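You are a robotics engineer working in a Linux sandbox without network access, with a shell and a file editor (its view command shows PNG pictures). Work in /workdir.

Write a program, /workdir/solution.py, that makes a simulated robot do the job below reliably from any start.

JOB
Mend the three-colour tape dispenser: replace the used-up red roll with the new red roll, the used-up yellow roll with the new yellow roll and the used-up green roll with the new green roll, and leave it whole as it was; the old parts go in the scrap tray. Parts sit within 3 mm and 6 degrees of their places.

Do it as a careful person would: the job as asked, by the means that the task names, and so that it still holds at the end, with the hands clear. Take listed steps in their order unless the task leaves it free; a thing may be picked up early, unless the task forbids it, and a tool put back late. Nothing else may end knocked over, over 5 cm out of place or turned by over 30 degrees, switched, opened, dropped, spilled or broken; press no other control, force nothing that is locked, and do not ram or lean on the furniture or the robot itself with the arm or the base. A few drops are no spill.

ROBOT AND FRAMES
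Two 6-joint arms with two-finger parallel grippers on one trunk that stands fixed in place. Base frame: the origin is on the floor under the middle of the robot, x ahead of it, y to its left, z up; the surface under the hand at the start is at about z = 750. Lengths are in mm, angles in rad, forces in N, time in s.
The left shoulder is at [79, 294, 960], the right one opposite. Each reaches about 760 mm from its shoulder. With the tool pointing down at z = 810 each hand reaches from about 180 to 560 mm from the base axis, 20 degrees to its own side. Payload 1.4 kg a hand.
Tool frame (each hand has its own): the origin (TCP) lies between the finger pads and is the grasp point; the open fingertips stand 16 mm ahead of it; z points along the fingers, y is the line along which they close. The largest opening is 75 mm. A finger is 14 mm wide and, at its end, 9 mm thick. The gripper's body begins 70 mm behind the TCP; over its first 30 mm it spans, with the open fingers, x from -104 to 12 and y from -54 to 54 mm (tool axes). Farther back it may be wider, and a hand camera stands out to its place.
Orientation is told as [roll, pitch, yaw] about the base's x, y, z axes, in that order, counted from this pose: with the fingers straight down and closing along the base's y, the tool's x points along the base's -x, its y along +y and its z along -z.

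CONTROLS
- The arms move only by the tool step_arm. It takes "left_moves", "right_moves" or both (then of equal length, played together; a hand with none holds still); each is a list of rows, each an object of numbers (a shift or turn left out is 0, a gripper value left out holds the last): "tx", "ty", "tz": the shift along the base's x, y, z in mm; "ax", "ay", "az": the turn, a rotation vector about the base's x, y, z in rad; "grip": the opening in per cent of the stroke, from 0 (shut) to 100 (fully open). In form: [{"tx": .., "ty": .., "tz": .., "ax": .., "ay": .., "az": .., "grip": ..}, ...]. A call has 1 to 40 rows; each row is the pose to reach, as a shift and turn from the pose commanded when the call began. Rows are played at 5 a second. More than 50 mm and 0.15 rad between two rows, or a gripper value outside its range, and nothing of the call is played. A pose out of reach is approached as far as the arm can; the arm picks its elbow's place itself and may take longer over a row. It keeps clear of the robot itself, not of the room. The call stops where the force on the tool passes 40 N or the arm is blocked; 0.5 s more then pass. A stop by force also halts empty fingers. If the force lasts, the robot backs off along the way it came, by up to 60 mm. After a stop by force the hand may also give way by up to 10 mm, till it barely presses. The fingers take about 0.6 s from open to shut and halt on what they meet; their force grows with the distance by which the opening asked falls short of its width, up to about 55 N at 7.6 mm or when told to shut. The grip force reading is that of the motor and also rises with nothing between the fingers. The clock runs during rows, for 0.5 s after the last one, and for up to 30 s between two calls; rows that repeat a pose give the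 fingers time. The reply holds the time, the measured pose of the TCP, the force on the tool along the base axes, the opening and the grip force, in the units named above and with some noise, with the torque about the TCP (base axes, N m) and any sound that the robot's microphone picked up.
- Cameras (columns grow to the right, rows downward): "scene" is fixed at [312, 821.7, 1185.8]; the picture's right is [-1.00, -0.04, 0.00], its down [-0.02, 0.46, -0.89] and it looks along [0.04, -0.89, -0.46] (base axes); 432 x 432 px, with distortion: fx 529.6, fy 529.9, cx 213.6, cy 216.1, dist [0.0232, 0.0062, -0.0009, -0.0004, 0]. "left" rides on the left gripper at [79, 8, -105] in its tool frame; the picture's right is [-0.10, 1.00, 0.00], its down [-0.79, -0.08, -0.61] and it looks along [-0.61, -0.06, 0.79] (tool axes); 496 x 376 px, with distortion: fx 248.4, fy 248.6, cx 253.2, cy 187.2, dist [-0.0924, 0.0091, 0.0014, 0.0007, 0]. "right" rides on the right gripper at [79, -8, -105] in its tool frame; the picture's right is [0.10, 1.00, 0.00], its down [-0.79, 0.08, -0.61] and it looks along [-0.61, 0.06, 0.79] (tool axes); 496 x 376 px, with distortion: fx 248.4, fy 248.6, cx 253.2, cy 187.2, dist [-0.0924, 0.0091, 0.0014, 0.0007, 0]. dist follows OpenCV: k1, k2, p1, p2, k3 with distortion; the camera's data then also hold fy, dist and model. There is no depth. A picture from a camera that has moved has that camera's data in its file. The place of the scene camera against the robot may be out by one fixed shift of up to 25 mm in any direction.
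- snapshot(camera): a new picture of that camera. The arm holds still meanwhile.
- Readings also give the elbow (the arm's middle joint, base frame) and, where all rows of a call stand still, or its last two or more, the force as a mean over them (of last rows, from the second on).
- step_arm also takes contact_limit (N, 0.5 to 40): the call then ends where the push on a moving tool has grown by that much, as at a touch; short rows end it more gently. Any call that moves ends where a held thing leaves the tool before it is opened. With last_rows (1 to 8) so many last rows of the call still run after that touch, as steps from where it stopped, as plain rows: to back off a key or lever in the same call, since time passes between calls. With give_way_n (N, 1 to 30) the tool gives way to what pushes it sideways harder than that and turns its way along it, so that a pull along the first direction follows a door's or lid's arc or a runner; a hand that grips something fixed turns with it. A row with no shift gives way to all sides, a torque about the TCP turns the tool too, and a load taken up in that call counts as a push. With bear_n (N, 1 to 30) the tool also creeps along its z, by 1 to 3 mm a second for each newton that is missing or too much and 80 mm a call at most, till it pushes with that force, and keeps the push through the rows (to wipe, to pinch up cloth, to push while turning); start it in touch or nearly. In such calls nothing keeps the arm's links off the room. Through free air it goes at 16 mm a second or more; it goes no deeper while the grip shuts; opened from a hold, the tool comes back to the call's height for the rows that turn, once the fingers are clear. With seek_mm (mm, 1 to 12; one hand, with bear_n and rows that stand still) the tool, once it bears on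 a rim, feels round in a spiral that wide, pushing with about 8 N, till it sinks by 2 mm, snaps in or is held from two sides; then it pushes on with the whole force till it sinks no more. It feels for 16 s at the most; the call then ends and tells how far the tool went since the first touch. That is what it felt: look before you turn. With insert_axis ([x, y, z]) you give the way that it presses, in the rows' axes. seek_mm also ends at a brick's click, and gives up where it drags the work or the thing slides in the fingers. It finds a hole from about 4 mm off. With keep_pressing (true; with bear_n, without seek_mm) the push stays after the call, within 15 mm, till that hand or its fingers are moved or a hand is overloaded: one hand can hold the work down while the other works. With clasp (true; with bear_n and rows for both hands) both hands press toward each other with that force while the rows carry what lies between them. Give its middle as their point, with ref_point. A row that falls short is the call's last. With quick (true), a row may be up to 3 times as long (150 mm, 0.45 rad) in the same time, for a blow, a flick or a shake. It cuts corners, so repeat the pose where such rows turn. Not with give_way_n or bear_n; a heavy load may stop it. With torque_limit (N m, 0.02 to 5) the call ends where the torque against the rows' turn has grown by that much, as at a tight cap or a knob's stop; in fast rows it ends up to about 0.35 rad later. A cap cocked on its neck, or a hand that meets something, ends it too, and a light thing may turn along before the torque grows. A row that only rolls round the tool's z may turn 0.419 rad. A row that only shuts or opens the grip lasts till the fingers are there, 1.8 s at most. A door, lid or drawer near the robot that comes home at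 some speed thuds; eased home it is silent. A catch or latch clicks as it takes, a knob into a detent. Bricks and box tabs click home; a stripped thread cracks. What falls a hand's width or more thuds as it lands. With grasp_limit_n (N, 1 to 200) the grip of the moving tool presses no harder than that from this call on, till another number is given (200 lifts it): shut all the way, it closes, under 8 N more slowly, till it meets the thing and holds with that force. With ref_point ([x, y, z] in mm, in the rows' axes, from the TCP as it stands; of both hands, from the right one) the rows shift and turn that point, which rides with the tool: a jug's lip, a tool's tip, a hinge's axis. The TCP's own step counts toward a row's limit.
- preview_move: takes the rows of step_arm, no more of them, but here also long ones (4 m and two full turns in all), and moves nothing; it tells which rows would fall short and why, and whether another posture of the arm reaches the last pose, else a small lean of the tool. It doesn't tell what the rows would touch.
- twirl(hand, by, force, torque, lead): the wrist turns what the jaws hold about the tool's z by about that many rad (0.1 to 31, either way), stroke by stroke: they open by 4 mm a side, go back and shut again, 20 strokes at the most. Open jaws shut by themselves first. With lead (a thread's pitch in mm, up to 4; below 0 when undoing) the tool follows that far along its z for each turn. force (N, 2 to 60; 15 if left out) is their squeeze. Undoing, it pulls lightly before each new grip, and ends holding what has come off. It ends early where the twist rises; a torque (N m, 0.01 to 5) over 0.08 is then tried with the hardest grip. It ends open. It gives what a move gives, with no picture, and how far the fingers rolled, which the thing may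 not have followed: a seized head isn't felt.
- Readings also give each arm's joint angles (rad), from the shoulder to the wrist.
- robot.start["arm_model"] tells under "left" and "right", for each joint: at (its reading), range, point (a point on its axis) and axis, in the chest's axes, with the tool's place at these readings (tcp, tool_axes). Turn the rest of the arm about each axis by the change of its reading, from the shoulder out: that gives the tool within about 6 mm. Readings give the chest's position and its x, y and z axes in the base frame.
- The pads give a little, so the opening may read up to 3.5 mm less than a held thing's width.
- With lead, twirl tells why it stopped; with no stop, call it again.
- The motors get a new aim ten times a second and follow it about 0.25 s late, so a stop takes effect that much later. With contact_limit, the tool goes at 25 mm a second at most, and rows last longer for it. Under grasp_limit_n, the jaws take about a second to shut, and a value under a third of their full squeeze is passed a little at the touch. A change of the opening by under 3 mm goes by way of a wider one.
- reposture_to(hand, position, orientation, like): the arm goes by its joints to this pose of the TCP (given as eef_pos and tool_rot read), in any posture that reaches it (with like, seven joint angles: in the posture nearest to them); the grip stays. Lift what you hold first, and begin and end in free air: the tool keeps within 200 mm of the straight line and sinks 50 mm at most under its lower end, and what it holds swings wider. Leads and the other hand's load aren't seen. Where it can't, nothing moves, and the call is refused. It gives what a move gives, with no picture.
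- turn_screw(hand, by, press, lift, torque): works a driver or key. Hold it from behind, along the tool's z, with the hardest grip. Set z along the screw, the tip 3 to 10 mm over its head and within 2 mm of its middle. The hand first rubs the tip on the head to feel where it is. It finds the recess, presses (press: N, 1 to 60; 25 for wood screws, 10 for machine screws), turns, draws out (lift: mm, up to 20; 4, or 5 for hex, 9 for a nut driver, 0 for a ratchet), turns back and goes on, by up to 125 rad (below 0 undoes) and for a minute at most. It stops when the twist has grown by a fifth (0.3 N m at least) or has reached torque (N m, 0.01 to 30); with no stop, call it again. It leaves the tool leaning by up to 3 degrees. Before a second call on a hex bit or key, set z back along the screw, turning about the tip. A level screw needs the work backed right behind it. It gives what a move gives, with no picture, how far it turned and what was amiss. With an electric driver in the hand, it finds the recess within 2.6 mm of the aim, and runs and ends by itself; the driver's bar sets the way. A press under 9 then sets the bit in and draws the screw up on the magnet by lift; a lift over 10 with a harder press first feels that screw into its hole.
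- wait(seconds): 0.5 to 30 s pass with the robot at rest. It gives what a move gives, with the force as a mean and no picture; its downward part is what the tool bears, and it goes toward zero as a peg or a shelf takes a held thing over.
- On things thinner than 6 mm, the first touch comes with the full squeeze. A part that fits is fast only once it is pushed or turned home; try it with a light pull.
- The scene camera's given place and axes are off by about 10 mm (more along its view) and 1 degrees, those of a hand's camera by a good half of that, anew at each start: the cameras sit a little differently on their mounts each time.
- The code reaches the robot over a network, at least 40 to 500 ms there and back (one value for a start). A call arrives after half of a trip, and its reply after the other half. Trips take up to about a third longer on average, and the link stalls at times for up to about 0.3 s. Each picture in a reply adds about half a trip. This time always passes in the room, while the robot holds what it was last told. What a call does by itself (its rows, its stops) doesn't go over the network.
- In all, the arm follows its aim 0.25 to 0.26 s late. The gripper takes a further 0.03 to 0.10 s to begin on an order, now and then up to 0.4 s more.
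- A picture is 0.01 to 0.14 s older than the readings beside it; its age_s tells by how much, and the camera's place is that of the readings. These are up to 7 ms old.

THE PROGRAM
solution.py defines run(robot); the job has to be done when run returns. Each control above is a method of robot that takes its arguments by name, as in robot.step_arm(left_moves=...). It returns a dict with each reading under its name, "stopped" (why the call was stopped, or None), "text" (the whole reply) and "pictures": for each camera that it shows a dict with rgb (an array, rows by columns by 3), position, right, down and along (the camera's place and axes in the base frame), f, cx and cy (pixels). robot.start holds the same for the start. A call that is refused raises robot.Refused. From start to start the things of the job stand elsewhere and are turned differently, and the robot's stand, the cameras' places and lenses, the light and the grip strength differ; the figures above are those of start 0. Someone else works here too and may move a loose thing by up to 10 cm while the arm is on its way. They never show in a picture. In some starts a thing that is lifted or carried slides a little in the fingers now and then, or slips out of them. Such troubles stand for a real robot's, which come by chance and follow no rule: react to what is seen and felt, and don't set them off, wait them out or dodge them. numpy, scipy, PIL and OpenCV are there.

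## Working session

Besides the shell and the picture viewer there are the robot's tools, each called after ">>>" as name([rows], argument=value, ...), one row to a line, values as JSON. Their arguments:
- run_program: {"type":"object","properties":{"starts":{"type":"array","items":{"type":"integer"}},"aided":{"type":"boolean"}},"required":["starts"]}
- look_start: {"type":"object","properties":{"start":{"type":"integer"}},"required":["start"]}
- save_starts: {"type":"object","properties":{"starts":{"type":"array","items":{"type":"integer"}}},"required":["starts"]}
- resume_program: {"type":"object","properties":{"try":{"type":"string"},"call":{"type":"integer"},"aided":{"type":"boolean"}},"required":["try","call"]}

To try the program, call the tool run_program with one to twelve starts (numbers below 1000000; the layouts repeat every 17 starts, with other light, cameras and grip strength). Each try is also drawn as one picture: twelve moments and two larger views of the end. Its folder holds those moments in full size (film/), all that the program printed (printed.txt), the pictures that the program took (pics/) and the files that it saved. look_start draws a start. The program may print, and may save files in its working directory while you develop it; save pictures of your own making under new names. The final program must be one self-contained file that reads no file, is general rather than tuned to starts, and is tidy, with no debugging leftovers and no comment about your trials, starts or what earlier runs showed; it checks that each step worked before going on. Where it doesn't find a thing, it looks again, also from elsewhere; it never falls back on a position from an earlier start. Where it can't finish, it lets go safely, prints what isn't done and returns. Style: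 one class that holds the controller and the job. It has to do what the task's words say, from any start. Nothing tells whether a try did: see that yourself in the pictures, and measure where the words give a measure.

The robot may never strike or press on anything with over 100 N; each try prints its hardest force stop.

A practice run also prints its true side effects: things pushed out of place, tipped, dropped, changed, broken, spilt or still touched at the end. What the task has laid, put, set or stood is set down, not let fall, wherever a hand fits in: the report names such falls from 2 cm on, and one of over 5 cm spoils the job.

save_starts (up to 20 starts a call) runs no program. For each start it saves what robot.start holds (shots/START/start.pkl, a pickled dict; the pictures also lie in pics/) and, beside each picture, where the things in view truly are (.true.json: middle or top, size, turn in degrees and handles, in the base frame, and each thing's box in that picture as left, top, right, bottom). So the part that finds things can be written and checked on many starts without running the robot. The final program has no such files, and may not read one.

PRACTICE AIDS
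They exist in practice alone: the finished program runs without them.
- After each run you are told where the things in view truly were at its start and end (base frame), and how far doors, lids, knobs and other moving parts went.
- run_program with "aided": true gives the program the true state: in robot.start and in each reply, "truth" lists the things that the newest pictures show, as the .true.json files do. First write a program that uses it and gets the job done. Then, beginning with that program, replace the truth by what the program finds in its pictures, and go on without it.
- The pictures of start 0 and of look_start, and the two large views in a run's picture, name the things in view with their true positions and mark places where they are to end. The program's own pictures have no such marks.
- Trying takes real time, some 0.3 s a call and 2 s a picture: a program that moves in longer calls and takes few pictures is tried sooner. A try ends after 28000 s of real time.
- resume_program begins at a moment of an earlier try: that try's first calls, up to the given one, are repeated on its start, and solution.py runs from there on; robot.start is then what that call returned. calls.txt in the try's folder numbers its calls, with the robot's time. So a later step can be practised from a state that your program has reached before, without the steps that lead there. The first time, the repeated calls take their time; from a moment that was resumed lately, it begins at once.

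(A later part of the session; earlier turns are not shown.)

View /workdir/v/scenes_b.png

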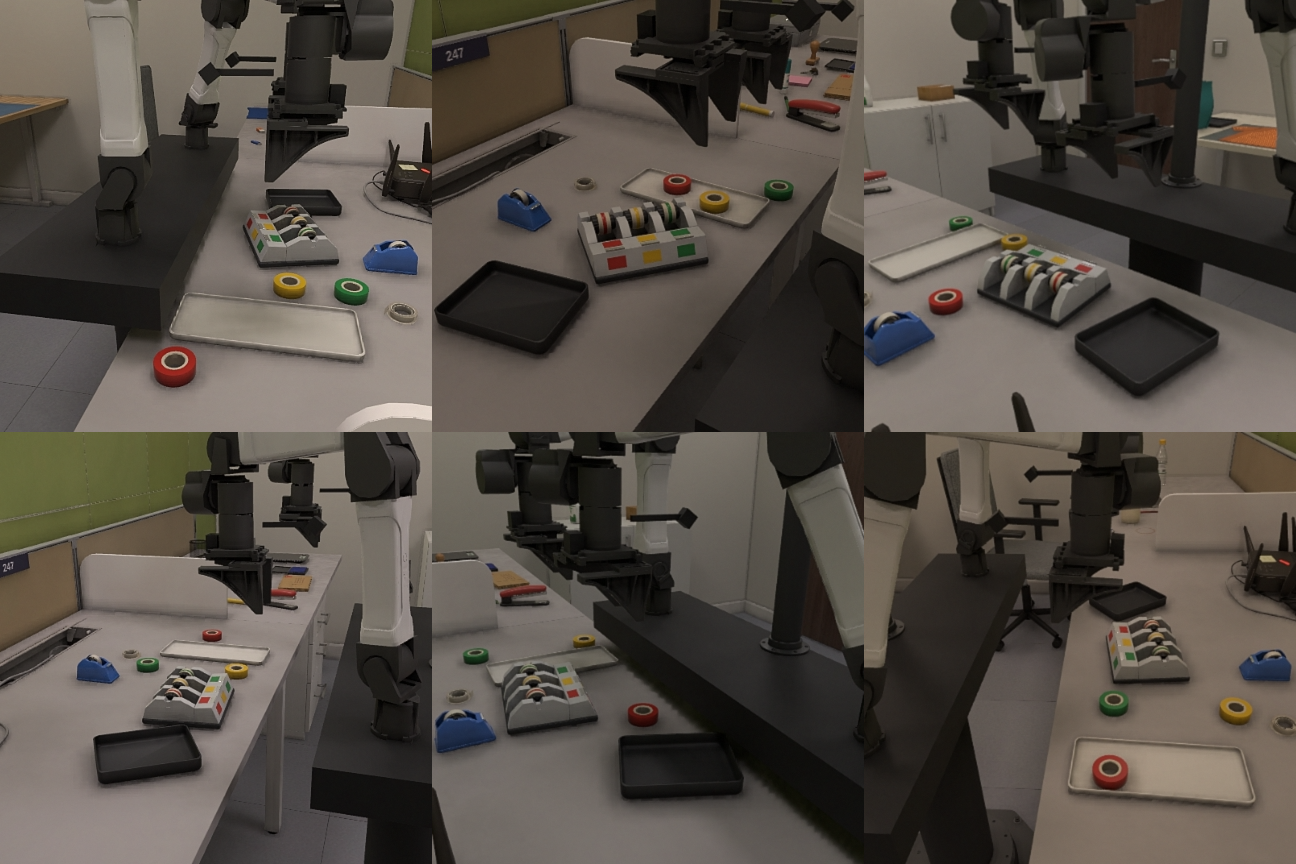

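View /workdir/v/scenes_c.png

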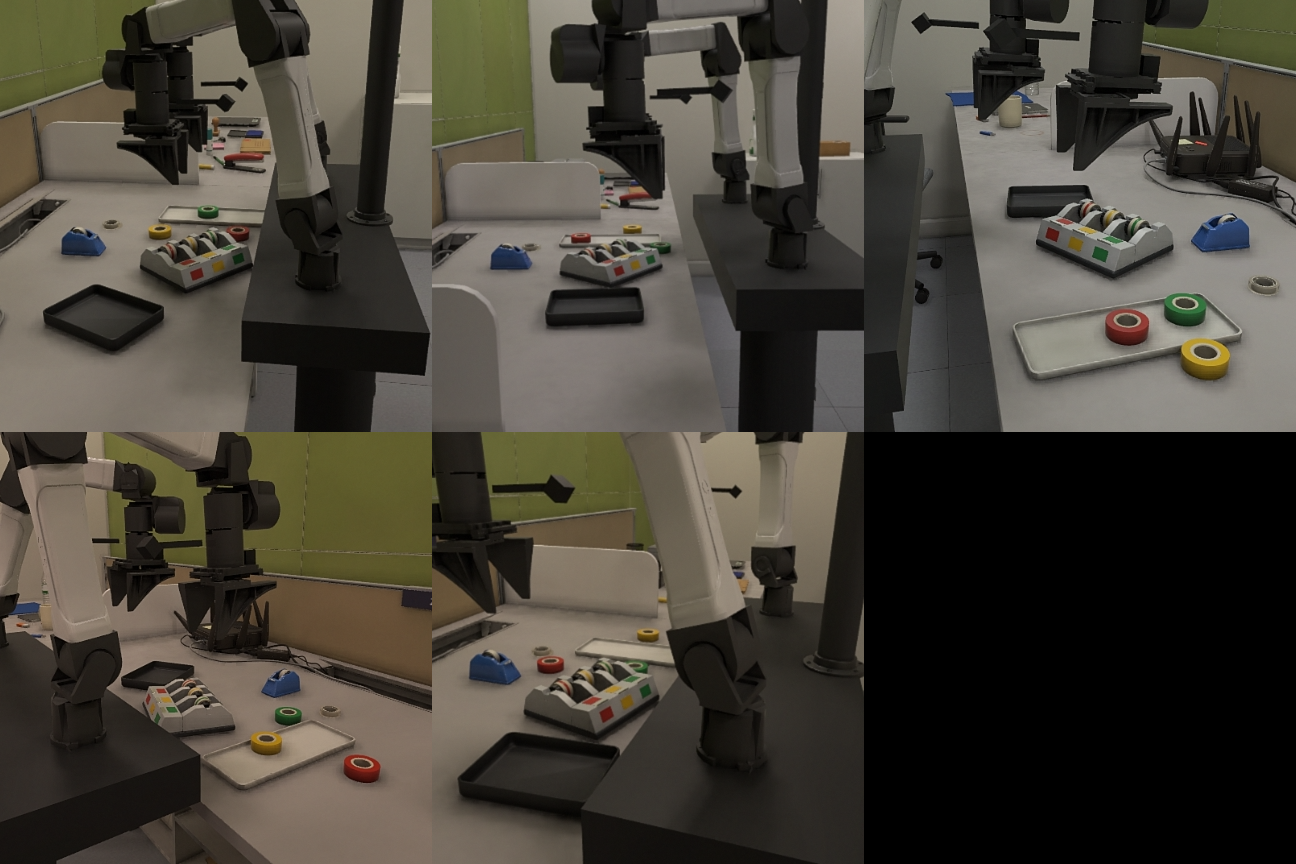

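```bash
cd /workdir; cat > base.py <<'E'
import numpy as np, cv2, pickle, os, sys, json
from scipy.spatial.transform import Rotation as Rot
np.set_printoptions(precision=2,suppress=True,linewidth=160)
R0=np.diag([-1.,1.,-1.])
def rpy2R(r): return Rot.from_euler('xyz',r).as_matrix()@R0
def R2rpy(R): return Rot.from_matrix(R@R0.T).as_euler('xyz')
def rv(v): return Rot.from_rotvec(v).as_matrix()
def vr(R): return Rot.from_matrix(R).as_rotvec()
def Rz(a): return rv([0,0,a])
class B:
    def __init__(s,robot):
        s.r=robot; s.last=robot.start; s.log=[]
        s.cmd={h:s.pose(h) for h in('left','right')}
        s.n=0
    def pose(s,h):
        return np.array(s.last[h+'_eef_pos'],float), rpy2R(s.last[h+'_tool_rot'])
    def keep(s,res,tag=''):
        s.last=res; s.n+=1
        s.log.append((tag,res,{h:(p.copy(),R.copy()) for h,(p,R) in s.cmd.items()}))
        return res
    def save(s):
        pickle.dump(s.log,open('log.pkl','wb'))
    def move(s,h,p=None,R=None,grip=None,step=35,astep=0.12,hold=1,**kw):
        p0,Ra=s.cmd[h]
        p=p0 if p is None else np.array(p,float); R=Ra if R is None else R
        d=p-p0; w=vr(R@Ra.T)
        n=int(max(1,np.ceil(np.linalg.norm(d)/step),np.ceil(np.linalg.norm(w)/astep)))
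        rows=[]
        for k in list(range(1,n+1))+[n]*hold:
            f=k/n
            row=dict(zip(('tx','ty','tz','ax','ay','az'),map(float,[*(d*f),*(w*f)])))
            if grip is not None: row['grip']=float(grip)
            rows.append(row)
        res=s.r.step_arm(**{h+'_moves':rows},**kw)
        s.cmd[h]=(p,R)
        s.keep(res,'move')
        q,Q=s.pose(h)
        print(f"[{s.n}] t{res['t']} {h} cmd{p} err{q-p} rot err{np.degrees(vr(Q@R.T))} F{res[h+'_force']} w{res[h+'_gripper_width']} gf{res[h+'_gripper_force']} stop={res['stopped']}")
        return res
    def snap(s,c,tag=''):
        res=s.r.snapshot(camera=c); s.keep(res,'snap '+c+' '+tag); return res
E
cat > solution.py <<'E'
import sys,os
print(os.getcwd(), os.listdir('.'), os.path.exists('/workdir/base.py'))
sys.path.insert(0,'/workdir')
from base import *
def run(robot):
    b=B(robot)
    print([m for m in dir(robot) if not m.startswith('_')])
    print(robot.start.keys())
    T=robot.start['truth']
    print(type(T), T[:2] if isinstance(T,list) else T)
    D=[t for t in T if t['name']=='used-up red roll'][0]
    c=np.array(D['centre'])
    r=b.move('left',c+[0,0,120],Rz(0.64)@R0)
    print(r['text']); print(r.keys()); print(r['pictures'].keys())
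    r=b.snap('left'); print(r['text']); print(r.keys())
    b.move('left',c+[0,0,60]); b.snap('left')
    b.move('left',c+[0,0,45],Rz(0.64-1.57)@R0); b.snap('left')
    b.snap('scene')
    b.save()
E
```

```text
(no output)
```

>>> run_program(starts=[0], aided=true)

```text
start 0: the program ran to its end; ended at 7 s after 7 calls; force stops 0; side effects: none; picture: runs/002_start0/film.png
truly, at the start (base frame, mm): three-colour tape dispenser middle [370.0, 90.0, 778.0], turned -143.0 degrees; ribbed spindle middle [427.0, 105.0, 795.0], turned -147.0 degrees; ribbed spindle middle [384.0, 72.0, 795.0], turned -147.0 degrees; ribbed spindle middle [341.0, 40.0, 795.0], turned -147.0 degrees; red roll middle [572.0, -43.0, 759.0], turned -55.0 degrees; yellow roll middle [265.0, -298.0, 759.0], turned 68.0 degrees; green roll middle [370.0, -93.0, 759.0], turned 177.0 degrees; used-up red roll middle [427.0, 105.0, 795.0], turned 38.0 degrees; used-up yellow roll middle [384.0, 72.0, 795.0], turned 38.0 degrees; used-up green roll middle [341.0, 40.0, 795.0], turned 38.0 degrees; scrap top [471.0, 338.0, 754.0], turned -86.0 degrees; scrap tray middle [471.0, 338.0, 762.0], turned -86.0 degrees; supply tray middle [471.0, -228.0, 756.0], turned -95.0 degrees; tape spindle middle [622.0, 37.0, 787.0], turned 90.0 degrees; empty tape core middle [622.0, 34.0, 787.0], turned 100.0 degrees; tape dispenser middle [612.0, 37.0, 776.0], turned -90.0 degrees
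truly, at the end (base frame, mm): three-colour tape dispenser middle [370.0, 90.0, 778.0], turned -143.0 degrees; ribbed spindle middle [427.0, 105.0, 795.0], turned -147.0 degrees; ribbed spindle middle [384.0, 72.0, 795.0], turned -147.0 degrees; ribbed spindle middle [341.0, 40.0, 795.0], turned -147.0 degrees; red roll middle [572.0, -43.0, 759.0], turned -55.0 degrees; yellow roll middle [265.0, -298.0, 759.0], turned 68.0 degrees; green roll middle [370.0, -93.0, 759.0], turned 177.0 degrees; used-up red roll middle [427.0, 105.0, 795.0], turned 38.0 degrees; used-up yellow roll middle [384.0, 72.0, 795.0], turned 38.0 degrees; used-up green roll middle [341.0, 40.0, 795.0], turned 38.0 degrees; scrap top [471.0, 338.0, 754.0], turned -86.0 degrees; tape dispenser middle [612.0, 37.0, 776.0], turned -90.0 degrees; tape spindle middle [622.0, 37.0, 787.0], turned 90.0 degrees; empty tape core middle [622.0, 34.0, 787.0], turned 100.0 degrees; scrap tray middle [471.0, 338.0, 762.0], turned -86.0 degrees; tape end middle [577.0, -121.0, 756.0], slid to 0.0 (shut 0.0, open 90.0)
truly, parts that move: tape end slides from 0 (shut) to 90 (open) mm: 0 at the start, 0 to 0 on the way, 0 at the end
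/workdir/runs/002_start0 ['.link', 'solution.py', 'printed.txt', 'pics'] True
['Refused', 'start']
dict_keys(['stopped', 'text', 't', 'left_eef_pos', 'left_tool_rot', 'left_force', 'left_moment', 'left_gripper_width', 'left_gripper_force', 'left_joint angles', 'left_elbow', 'right_eef_pos', 'right_tool_rot', 'right_force', 'right_moment', 'right_gripper_width', 'right_gripper_force', 'right_joint angles', 'right_elbow', 'chest position', 'chest axes', 'truth', 'pictures', 'arm_model'])
<class 'list'> [{'name': 'three-colour tape dispenser', 'centre': [370.0, 90.0, 778.0], 'size': [179.0, 154.0, 57.0], 'yaw': -143.0, 'tilt': 0, 'foot_top_z': [750.0, 807.0]}, {'name': 'ribbed spindle', 'centre': [427.0, 105.0, 795.0], 'size': [30.0, 30.0, 49.0], 'yaw': -147.0, 'tilt': 90, 'foot_top_z': [780.0, 810.0]}]
[1] t2.0 left cmd[427. 105. 915.] err[-0.9  1.1  1.5] rot err[-0.1   0.14 -0.06] F[-1.3, 0.5, -0.3] w75.3 gf0.1 stop=None
t: 2.0
left_eef_pos: [426.1, 106.1, 916.5]
left_tool_rot: [0.0, 0.003, 0.639]
left_force: [-1.3, 0.5, -0.3]
left_moment: [-0.01, 0.0, -0.02]
left_gripper_width: 75.3
left_gripper_force: 0.1
left_joint angles: [0.394, 0.667, 0.0, 1.187, 1.29, 1.567, 1.033]
left_elbow: [228.7, 232.2, 1169.1]
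right_eef_pos: [262.4, -75.8, 981.2]
right_tool_rot: [-0.005, 0.002, 0.003]
right_force: [-0.3, -0.5, -0.3]
right_moment: [0.01, -0.02, -0.01]
right_gripper_width: 75.2
right_gripper_force: 0.1
right_joint angles: [0.74, 0.237, 0.0, 1.553, 1.356, 1.574, 0.737]
right_elbow: [122.5, -245.9, 1217.2]
left joints allow a turn about the tool's z of: [3.142, -0.873]
chest position: [0.1, 0.0, 960.1]
chest axes: [[1.0, 0.0, 0.0], [0.0, 1.0, 0.0], [0.0, 0.0, 1.0]]
dict_keys(['stopped', 'text', 't', 'left_eef_pos', 'left_tool_rot', 'left_force', 'left_moment', 'left_gripper_width', 'left_gripper_force', 'left_joint angles', 'left_elbow', 'right_eef_pos', 'right_tool_rot', 'right_force', 'right_moment', 'right_gripper_width', 'right_gripper_force', 'right_joint angles', 'right_elbow', "left joints allow a turn about the tool's z of", 'chest position', 'chest axes', 'truth', 'pictures'])
dict_keys([])
taken
dict_keys(['stopped', 'text', 'taken', 'truth', 'pictures'])
[3] t3.2 left cmd[427. 105. 855.] err[-0.2  0.4  1.9] rot err[-0.1   0.14 -0.17] F[0.3, -0.6, 0.3] w75.3 gf0.0 stop=None
[5] t6.9 left cmd[427. 105. 840.] err[-0.2  1.  -1.9] rot err[0.22 0.38 0.4 ] F[0.1, 0.6, -0.7] w75.3 gf0.0 stop=None
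```

```bash
cd /workdir; ls -R runs/002_start0; cat runs/002_start0/calls.txt; cat > mont.py <<'E'
import sys
from PIL import Image, ImageDraw
def mont(files,out,cols=2,scale=1.0,crop=None,labels=None):
    ims=[Image.open(f).convert('RGB') if isinstance(f,str) else Image.fromarray(f) for f in files]
    if crop: ims=[i.crop(crop) for i in ims]
    ims=[i.resize((int(i.width*scale),int(i.height*scale)),Image.BICUBIC) for i in ims]
    w=max(i.width for i in ims);h=max(i.height for i in ims)
    W=Image.new('RGB',(w*cols,h*((len(ims)+cols-1)//cols)))
    for k,i in enumerate(ims):
        lab=labels[k] if labels else (files[k].split('/')[-1] if isinstance(files[k],str) else str(k))
        ImageDraw.Draw(i).text((3,3),lab,fill=(255,255,0))
        W.paste(i,((k%cols)*w,(k//cols)*h))
    W.save(out)
if __name__=='__main__':
    out,cols,scale=sys.argv[1],int(sys.argv[2]),float(sys.argv[3])
    fs=sys.argv[4:]; crop=None
    if ',' in fs[0]: crop=tuple(map(int,fs[0].split(','))); fs=fs[1:]
    mont(fs,out,cols,scale,crop)
E
python3 mont.py v/m.png 2 1.5 runs/002_start0/pics/*.png
```

```text
runs/002_start0:
calls.txt
film
film.png
log.pkl
pics
printed.txt
solution.py

runs/002_start0/film:
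00_0s.png
01_0s.png
02_7s.png
03_7s.png
04_7s.png
05_7s.png
06_7s.png
07_7s.png
08_7s.png
09_7s.png
10_7s.png
11_7s.png

runs/002_start0/pics:
000_left.json
000_left.png
000_right.json
000_right.png
000_scene.json
000_scene.png
002_left.json
002_left.png
004_left.json
004_left.png
007_left.json
007_left.png
008_scene.json
008_scene.png
1 2.0 s step_arm
2 2.0 s snapshot
3 3.2 s step_arm
4 3.3 s snapshot
5 6.9 s step_arm
6 6.9 s snapshot
7 7.0 s snapshot
```

View /workdir/v/m.png

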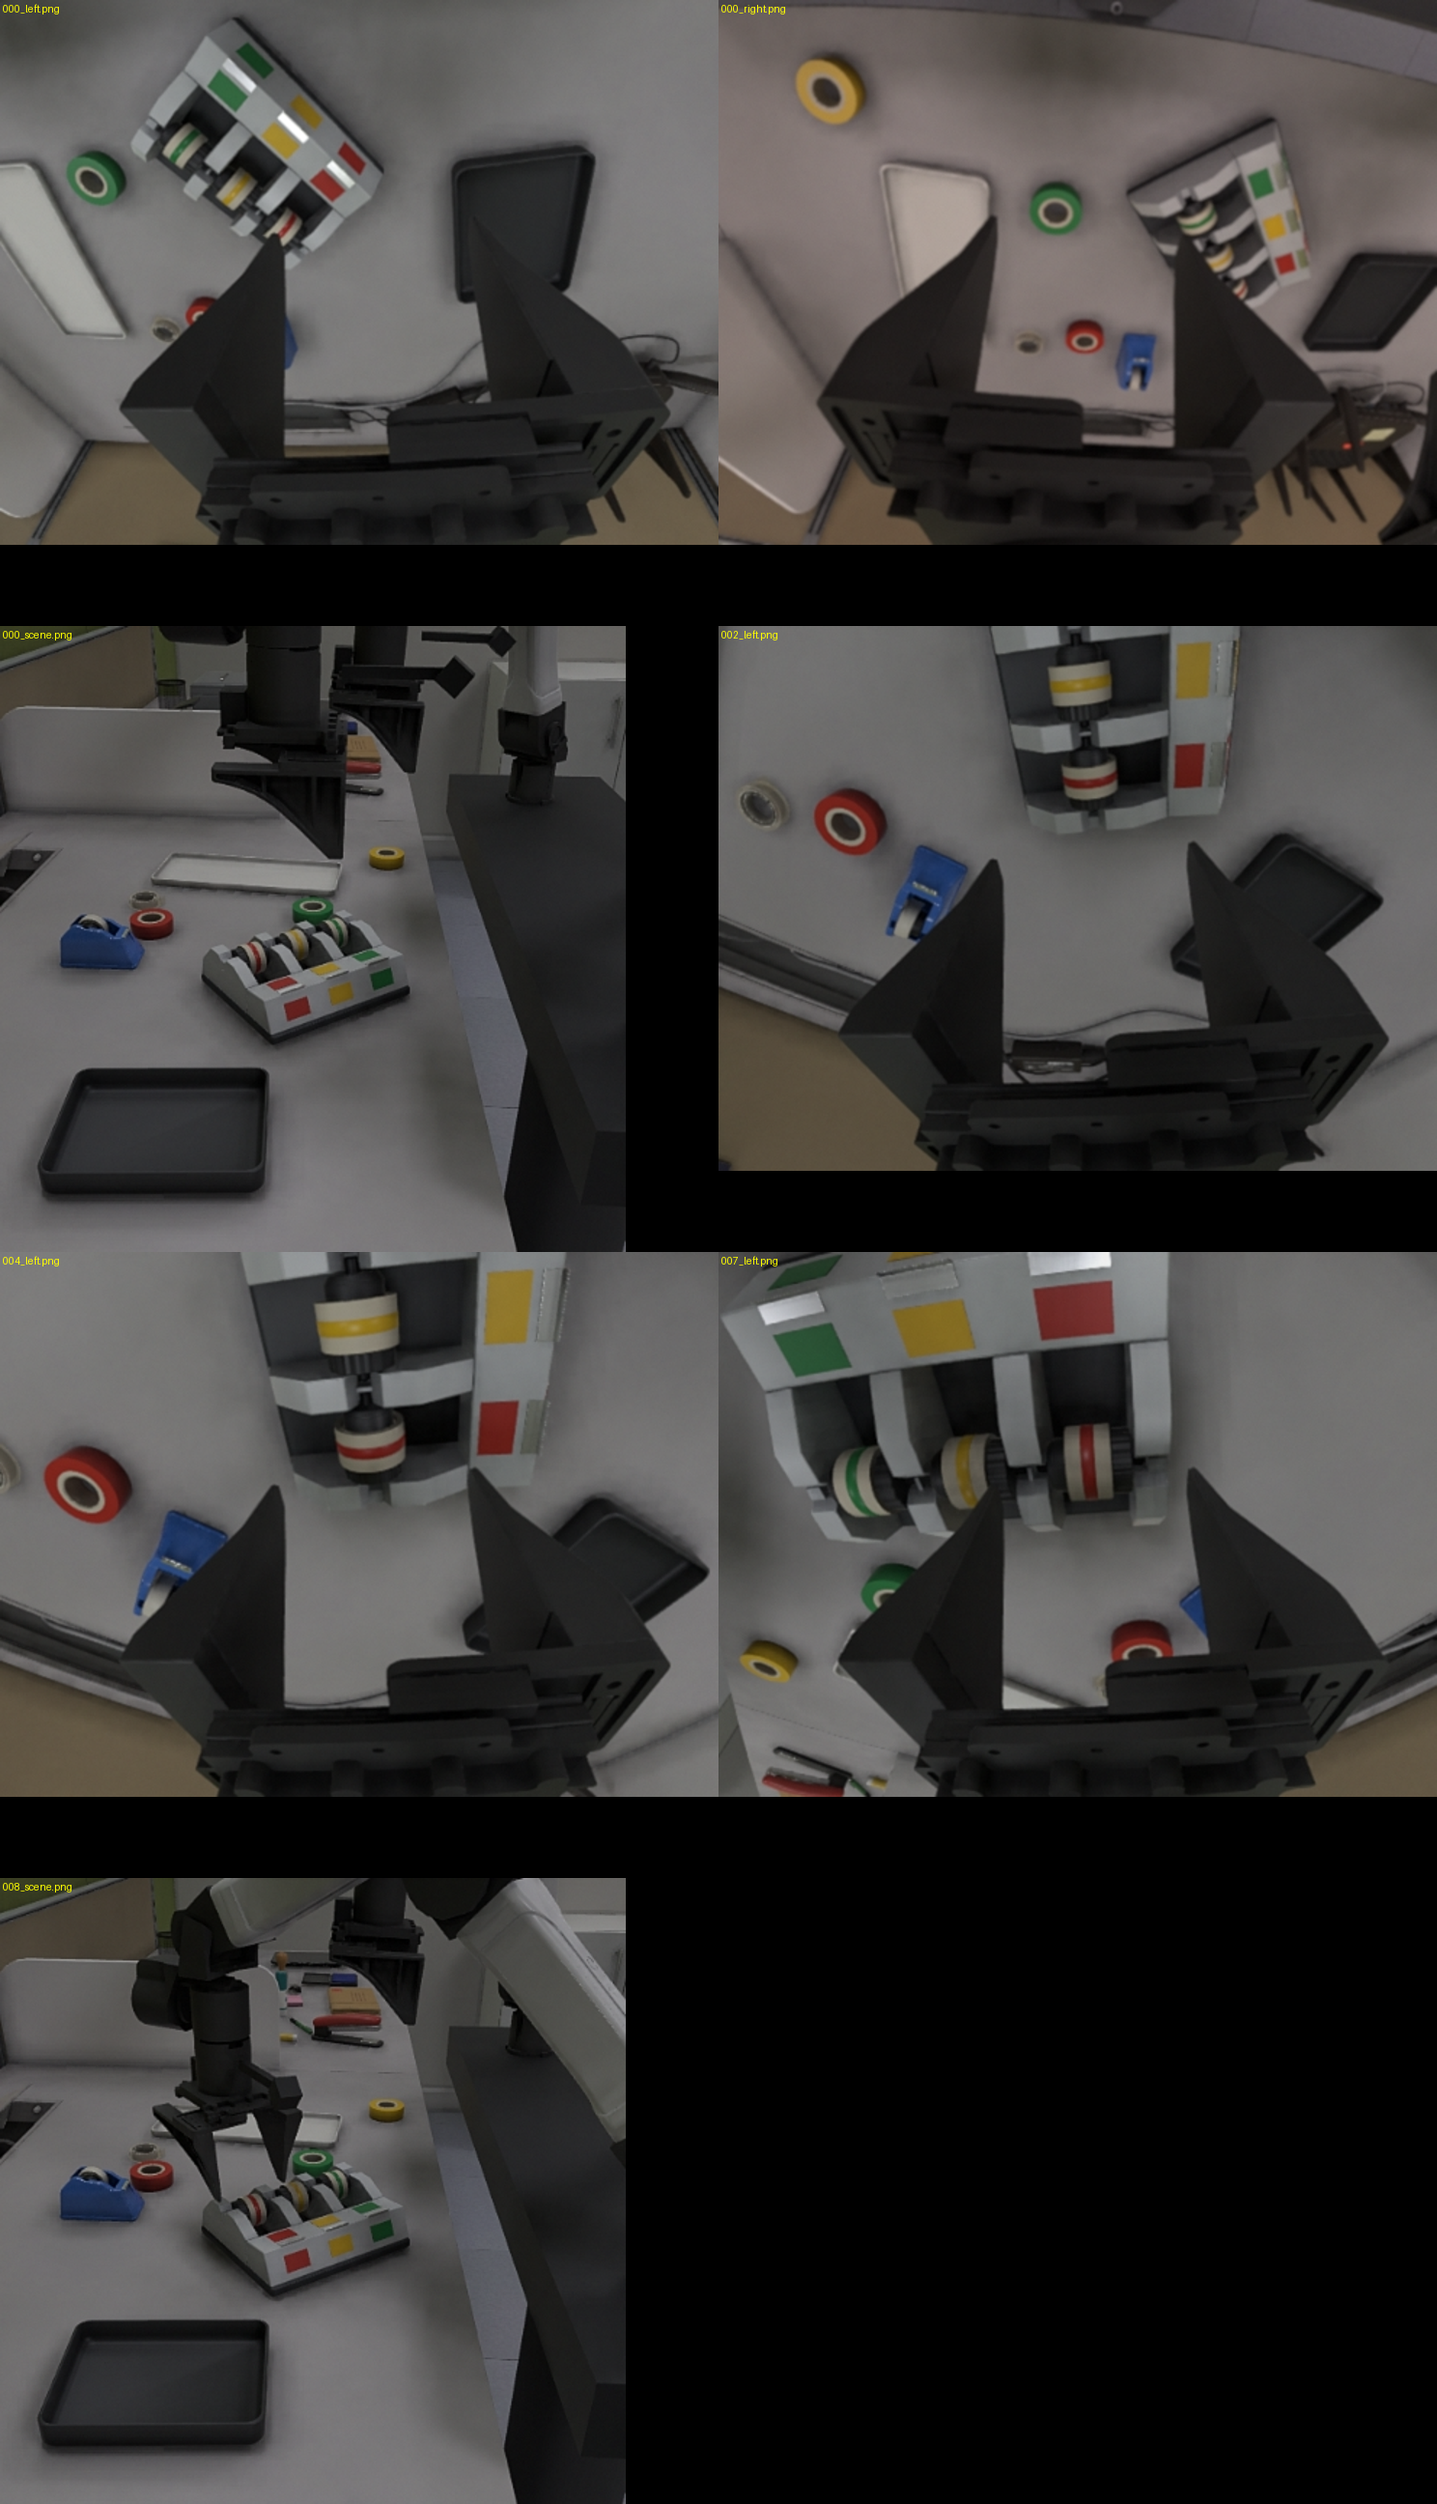

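```bash
cd /workdir; python3 -c "
from PIL import Image
import numpy as np
def g(f,c,s):
    a=np.array(Image.open(f).convert('RGB').crop(c).resize(((c[2]-c[0])*s,(c[3]-c[1])*s),Image.BICUBIC))/255.
    return Image.fromarray((np.clip(a*1.5,0,1)**0.6*255).astype('uint8'))
a=g('runs/002_start0/pics/004_left.png',(185,0,305,180),5); b=g('runs/002_start0/pics/007_left.png',(140,40,320,220),5)
W=Image.new('RGB',(1500,900));W.paste(a,(0,0));W.paste(b,(600,0));W.save('v/m.png')"
```

```text
(no output)
```

View /workdir/v/m.png

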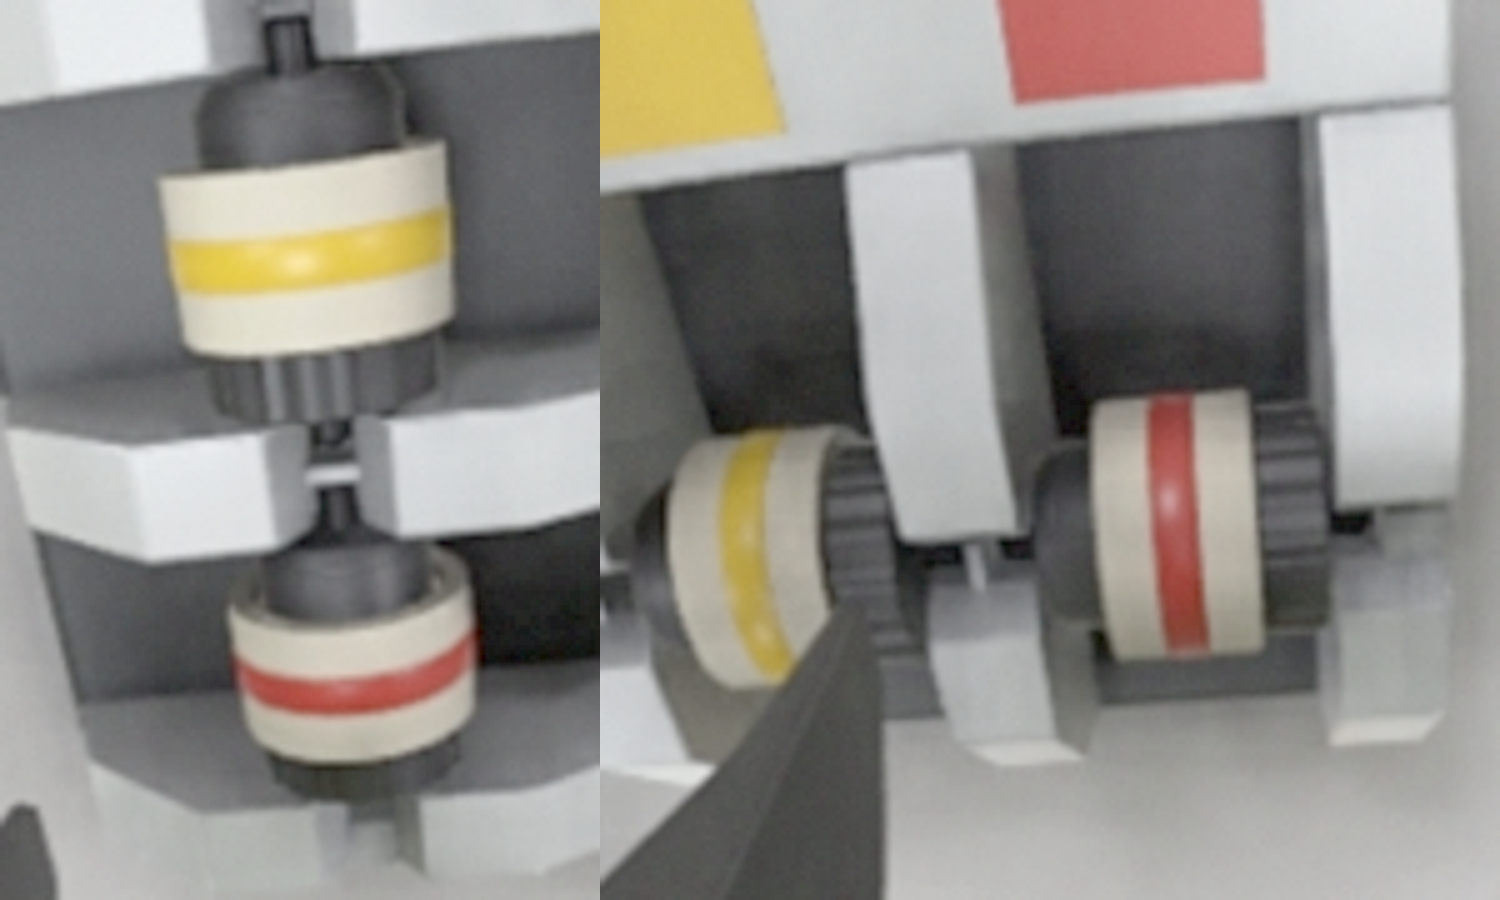

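```bash
cd /workdir; sed -i 's/        s.last=res; s.n+=1/        s.n+=1\n        if "t" in res: s.last=res/' base.py
cat >> base.py <<'E'
def tr(res,name,near=None):
    L=[t for t in res['truth'] if t['name']==name]
    if near is not None: L.sort(key=lambda t:np.linalg.norm(np.array(t['centre'])-near))
    return L[0] if L else None
def show(res,*names):
    for t in res.get('truth',[]):
        if any(n in t['name'] for n in names): print('     ',t['name'],t.get('centre'),t.get('yaw'),t.get('tilt'))
def frame(z,x):
    z=np.array(z,float);z/=np.linalg.norm(z);x=np.array(x,float);x=x-z*(x@z);x/=np.linalg.norm(x)
    return np.c_[x,np.cross(z,x),z]
E
cat > solution.py <<'E'
import sys,os
sys.path.insert(0,'/workdir')
from base import *
def run(robot):
    b=B(robot)
    try:
        c=np.array(tr(robot.start,'used-up red roll')['centre'])
        psi=np.radians(tr(robot.start,'three-colour tape dispenser')['yaw'])
        R=Rz(psi)@R0
        b.move('right',[300,-250,980])
        b.move('left',c+[0,0,120],R)
        b.snap('left')
        b.move('left',c+[0,0,40],grip=75); b.snap('left')
        b.move('left',c+[0,0,6],contact_limit=10); b.snap('left')
        r=b.move('left',grip=0,hold=4); b.snap('left')
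        b.move('left',c+[0,0,30],step=8); show(b.snap('left'),'red','spindle')
        b.move('left',c+[0,0,130]); show(b.snap('left'),'red','spindle')
        b.move('left',[380,100,930],Rz(-np.pi/2)@R0)
        b.move('right',[330,-20,930],Rz(0.7)@R0)
        b.snap('right'); b.snap('scene')
        b.move('right',[300,-250,980],R0)
        b.move('left',[400,220,860],frame([0,-1,0],[0,0,1]))
        show(b.snap('left'),'red','spindle'); b.snap('scene')
        b.move('left',[400,220,950],frame([1,0,0],[0,0,1]))
        b.move('left',[400,220,950],frame([1,0,0],[0,1,0]))
        b.move('left',[450,220,950],frame([1,0,0],[0,0.5,-1]))
        show(b.snap('left'),'red','spindle'); b.snap('scene')
    finally: b.save()
E
```

```text
(no output)
```

>>> run_program(starts=[8], aided=true)

```text
start 8: the program ran to its end; ended at 38 s after 26 calls; force stops 0; side effects: tp core0 is still touched; picture: runs/003_start8/film.png
truly, at the start (base frame, mm): three-colour tape dispenser middle [368.0, -16.0, 778.0], turned -83.0 degrees; ribbed spindle middle [385.0, 41.0, 795.0], turned -88.0 degrees; ribbed spindle middle [391.0, -13.0, 795.0], turned -88.0 degrees; ribbed spindle middle [397.0, -67.0, 795.0], turned -88.0 degrees; red roll middle [509.0, -103.0, 759.0], turned 161.0 degrees; yellow roll middle [281.0, -198.0, 759.0], turned -76.0 degrees; green roll middle [294.0, -375.0, 759.0], turned -82.0 degrees; used-up red roll middle [385.0, 41.0, 795.0], turned 97.0 degrees; used-up yellow roll middle [391.0, -13.0, 795.0], turned 97.0 degrees; used-up green roll middle [397.0, -67.0, 795.0], turned 97.0 degrees; scrap top [381.0, 207.0, 754.0], turned -98.0 degrees; scrap tray middle [381.0, 207.0, 762.0], turned -98.0 degrees; supply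 tray middle [395.0, -290.0, 756.0], turned -90.0 degrees; empty tape core middle [622.0, -67.0, 787.0], turned 100.0 degrees; tape spindle middle [622.0, -63.0, 787.0], turned 90.0 degrees; tape dispenser middle [612.0, -63.0, 776.0], turned -90.0 degrees
truly, at the end (base frame, mm): three-colour tape dispenser middle [368.0, -15.0, 778.0], turned -84.0 degrees; ribbed spindle middle [410.0, 91.0, 1001.0], turned -82.0 degrees; ribbed spindle middle [391.0, -13.0, 795.0], turned 6.0 degrees; ribbed spindle middle [397.0, -67.0, 795.0], turned 6.0 degrees; red roll middle [509.0, -103.0, 759.0], turned 161.0 degrees; yellow roll middle [281.0, -198.0, 759.0], turned -76.0 degrees; green roll middle [294.0, -375.0, 759.0], turned -82.0 degrees; used-up red roll middle [410.0, 91.0, 1001.0], turned -82.0 degrees; used-up yellow roll middle [391.0, -13.0, 795.0], turned 7.0 degrees; used-up green roll middle [397.0, -67.0, 795.0], turned 7.0 degrees; scrap top [381.0, 207.0, 754.0], turned -98.0 degrees; scrap tray middle [381.0, 207.0, 762.0], turned -98.0 degrees; supply tray middle [395.0, -290.0, 756.0], turned -90.0 degrees; tape spindle middle [622.0, -63.0, 787.0], turned 90.0 degrees; empty tape core middle [622.0, -67.0, 787.0], turned 100.0 degrees; tape dispenser middle [612.0, -63.0, 776.0], turned -90.0 degrees
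 t13.2 left cmd[385.  41. 801.] err[-4.4  1.2 11. ] rot err[0.13 0.82 0.5 ] F[0.7, -0.9, 5.9] w31.3 gf50.8 stop=None
[10] t15.4 left cmd[385.  41. 825.] err[-4.9  1.8 -7.4] rot err[0.38 1.14 0.38] F[-0.8, -0.1, -1.8] w31.3 gf51.1 stop=None
      ribbed spindle [385.0, 41.0, 799.0] -177.0 90
      ribbed spindle [391.0, -13.0, 795.0] 6.0 90
      ribbed spindle [397.0, -67.0, 795.0] 6.0 90
      red roll [509.0, -103.0, 759.0] 161.0 0
      used-up red roll [385.0, 41.0, 799.0] -177.0 90
      tape spindle [622.0, -63.0, 787.0] 90.0 90
[12] t17.7 left cmd[385.  41. 925.] err[-1.1 -0.8 -1.1] rot err[-0.22  0.38  0.21] F[-0.2, 0.3, 0.0] w31.3 gf51.3 stop=None
      ribbed spindle [389.0, 39.0, 905.0] -170.0 89
      ribbed spindle [391.0, -13.0, 795.0] 6.0 90
      ribbed spindle [397.0, -67.0, 795.0] 6.0 90
      red roll [509.0, -103.0, 759.0] 161.0 0
      used-up red roll [389.0, 39.0, 905.0] -170.0 89
      tape spindle [622.0, -63.0, 787.0] 90.0 90
[14] t19.7 left cmd[380. 100. 930.] err[ 0.9  0.1 -1.8] rot err[0.29 0.29 0.33] F[-0.6, 0.4, -0.5] w31.3 gf51.1 stop=None
[15] t21.6 right cmd[330. -20. 930.] err[-12.3 -92.4  19.5] rot err[  0.04   0.16 -16.33] F[-2.1, -1.0, 0.2] w74.9 gf0.0 stop=None
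[18] t25.2 right cmd[ 300. -250.  980.] err[-12.8 -93.6  19.1] rot err[ -0.25   0.27 -16.1 ] F[-1.0, 0.1, 0.3] w74.9 gf0.0 stop=None
[19] t26.8 left cmd[400. 220. 860.] err[  -8.  -112.    57.9] rot err[   1.73 -115.85 -112.17] F[-1.8, 1.0, -0.8] w31.3 gf50.6 stop=None
      ribbed spindle [394.0, 103.0, 901.0] -164.0 89
      ribbed spindle [391.0, -13.0, 795.0] 6.0 90
      ribbed spindle [397.0, -67.0, 795.0] 6.0 90
      red roll [509.0, -103.0, 759.0] 161.0 0
      used-up red roll [394.0, 103.0, 901.0] -164.0 89
      tape spindle [622.0, -63.0, 787.0] 90.0 90
[22] t31.8 left cmd[400. 220. 950.] err[ -18.  -106.    59.9] rot err[ 112.18    0.11 -113.08] F[0.3, -0.2, -0.1] w31.3 gf51.3 stop=None
[23] t35.3 left cmd[400. 220. 950.] err[ -17.8 -106.5   62.5] rot err[ 123.42 -118.19  -18.01] F[0.9, 0.3, 1.3] w31.3 gf50.7 stop=None
[24] t36.5 left cmd[450. 220. 950.] err[ -66.8 -106.4   62.4] rot err[-98.49  96.14 -41.55] F[-0.2, 1.8, 1.9] w31.3 gf51.3 stop=None
      ribbed spindle [410.0, 91.0, 1001.0] -82.0 105
      ribbed spindle [391.0, -13.0, 795.0] 6.0 90
      ribbed spindle [397.0, -67.0, 795.0] 6.0 90
      red roll [509.0, -103.0, 759.0] 161.0 0
      used-up red roll [410.0, 91.0, 1001.0] -82.0 105
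      tape spindle [622.0, -63.0, 787.0] 90.0 90
```

```bash
cd /workdir; head -12 runs/003_start8/printed.txt; cat > lg.py <<'E'
import pickle,sys
L=pickle.load(open(sys.argv[1]+'/log.pkl','rb'))
for i in map(int,sys.argv[2:]):
    t=L[i-1][1]['text']
    print('##',i,'\n'.join(l for l in t.split('\n') if not any(k in l for k in('chest','elbow','moment'))))
E
python3 lg.py runs/003_start8 6 15 19; ls runs/003_start8/pics; python3 mont.py v/m.png 3 1 runs/003_start8/pics/0{05,07,09,11,13}_left.png runs/003_start8/pics/01*_right.png
```

```text
[1] t1.7 right cmd[ 300. -250.  980.] err[-0.5  0.9  0.7] rot err[-0.34  0.23 -0.23] F[2.1, 0.6, 0.6] w74.9 gf0.1 stop=None
[2] t5.4 left cmd[385.  41. 915.] err[0.  1.4 1.7] rot err[-0.11 -0.01  0.38] F[-1.4, 0.6, 0.3] w75.2 gf0.1 stop=None
[4] t7.6 left cmd[385.  41. 835.] err[ 0.1 -0.9  3.2] rot err[-0.26 -0.26  0.09] F[-0.6, 0.2, 1.5] w56.1 gf0.2 stop=None
[6] t10.6 left cmd[385.  41. 801.] err[ 1.1 -0.9  9.9] rot err[-0.38 -0.22  0.09] F[0.3, 0.8, 5.4] w56.1 gf0.1 stop=None
[8] t13.2 left cmd[385.  41. 801.] err[-4.4  1.2 11. ] rot err[0.13 0.82 0.5 ] F[0.7, -0.9, 5.9] w31.3 gf50.8 stop=None
[10] t15.4 left cmd[385.  41. 825.] err[-4.9  1.8 -7.4] rot err[0.38 1.14 0.38] F[-0.8, -0.1, -1.8] w31.3 gf51.1 stop=None
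      ribbed spindle [385.0, 41.0, 799.0] -177.0 90
      ribbed spindle [391.0, -13.0, 795.0] 6.0 90
      ribbed spindle [397.0, -67.0, 795.0] 6.0 90
      red roll [509.0, -103.0, 759.0] 161.0 0
      used-up red roll [385.0, 41.0, 799.0] -177.0 90
      tape spindle [622.0, -63.0, 787.0] 90.0 90
## 6 t: 10.6
left_eef_pos: [386.1, 40.1, 810.9]
left_tool_rot: [0.003, -0.007, -1.447]
left_force: [0.3, 0.8, 5.4]
left_gripper_width: 56.1
left_gripper_force: 0.1
left_joint angles: [0.742, 0.815, 0.0, 1.36, 0.96, 1.569, -0.705]
right_eef_pos: [299.3, -249.2, 980.6]
right_tool_rot: [-0.002, 0.009, 0.0]
right_force: [1.6, 0.4, 0.0]
right_gripper_width: 74.9
right_gripper_force: 0.0
right_joint angles: [0.178, 0.068, 0.0, 1.756, 1.328, 1.571, 0.178]
left joints allow a turn about the tool's z of: [1.222, -2.793]
## 15 t: 21.6
left_eef_pos: [380.7, 99.8, 928.3]
left_tool_rot: [-0.005, 0.005, -1.567]
left_force: [2.2, -1.0, 0.3]
left_gripper_width: 31.3
left_gripper_force: 51.6
left_joint angles: [0.651, 0.529, 0.0, 1.358, 1.26, 1.573, -0.916]
right_eef_pos: [317.7, -112.4, 949.5]
right_tool_rot: [0.002, 0.002, 0.415]
right_force: [-2.1, -1.0, 0.2]
right_gripper_width: 74.9
right_gripper_force: 0.0
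right_joint angles: [0.604, 0.351, 0.0, 1.532, 1.26, 1.569, 0.187]
right hand out of reach, approached as far as the arm can: row 5 (row 5: the arm would meet the other arm; short by 27.0 mm and 0.087 rad)
right joints allow a turn about the tool's z of: [1.92, 0.0]
## 19 t: 26.8
left_eef_pos: [392.0, 108.0, 917.9]
left_tool_rot: [-0.218, -0.005, -1.323]
left_force: [-1.8, 1.0, -0.8]
left_gripper_width: 31.3
left_gripper_force: 50.6
left_joint angles: [0.538, 0.742, 0.0, 1.072, 1.478, 1.414, -0.798]
left hand out of reach, approached as far as the arm can: row 4 (row 4: joint 4 at its end (1 is at the shoulder); short by 4.0 mm and 0.105 rad)
right_eef_pos: [287.1, -343.1, 999.2]
right_tool_rot: [-0.005, 0.003, -0.279]
right_force: [0.2, -0.2, -0.6]
right_gripper_width: 74.9
right_gripper_force: 0.0
right_joint angles: [-0.199, 0.016, 0.0, 1.733, 1.396, 1.576, 0.08]
left joints allow a turn about the tool's z of: [1.222, -0.175]
000_left.json
000_left.png
000_right.json
000_right.png
000_scene.json
000_scene.png
004_left.json
004_left.png
006_left.json
006_left.png
008_left.json
008_left.png
011_left.json
011_left.png
013_left.json
013_left.png
016_left.json
016_left.png
019_right.json
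019_right.png
020_scene.json
020_scene.png
023_left.json
023_left.png
024_scene.json
024_scene.png
029_left.json
029_left.png
030_scene.json
030_scene.pngTraceback (most recent call last):
  File "/workdir/mont.py", line 18, in <module>
    mont(fs,out,cols,scale,crop)
    ~~~~^^^^^^^^^^^^^^^^^^^^^^^^
  File "/workdir/mont.py", line 4, in mont
    ims=[Image.open(f).convert('RGB') if isinstance(f,str) else Image.fromarray(f) for f in files]
         ~~~~~~~~~~^^^
    fp = builtins.open(filename, "rb")
FileNotFoundError: [Errno 2] No such file or directory: 'runs/003_start8/pics/005_left.png'
```

```bash
cd /workdir; python3 mont.py v/m.png 3 1 runs/003_start8/pics/0{06,08,11,13}_left.png runs/003_start8/pics/01*_right.png runs/003_start8/pics/020_scene.png
```

```text
(no output)
```

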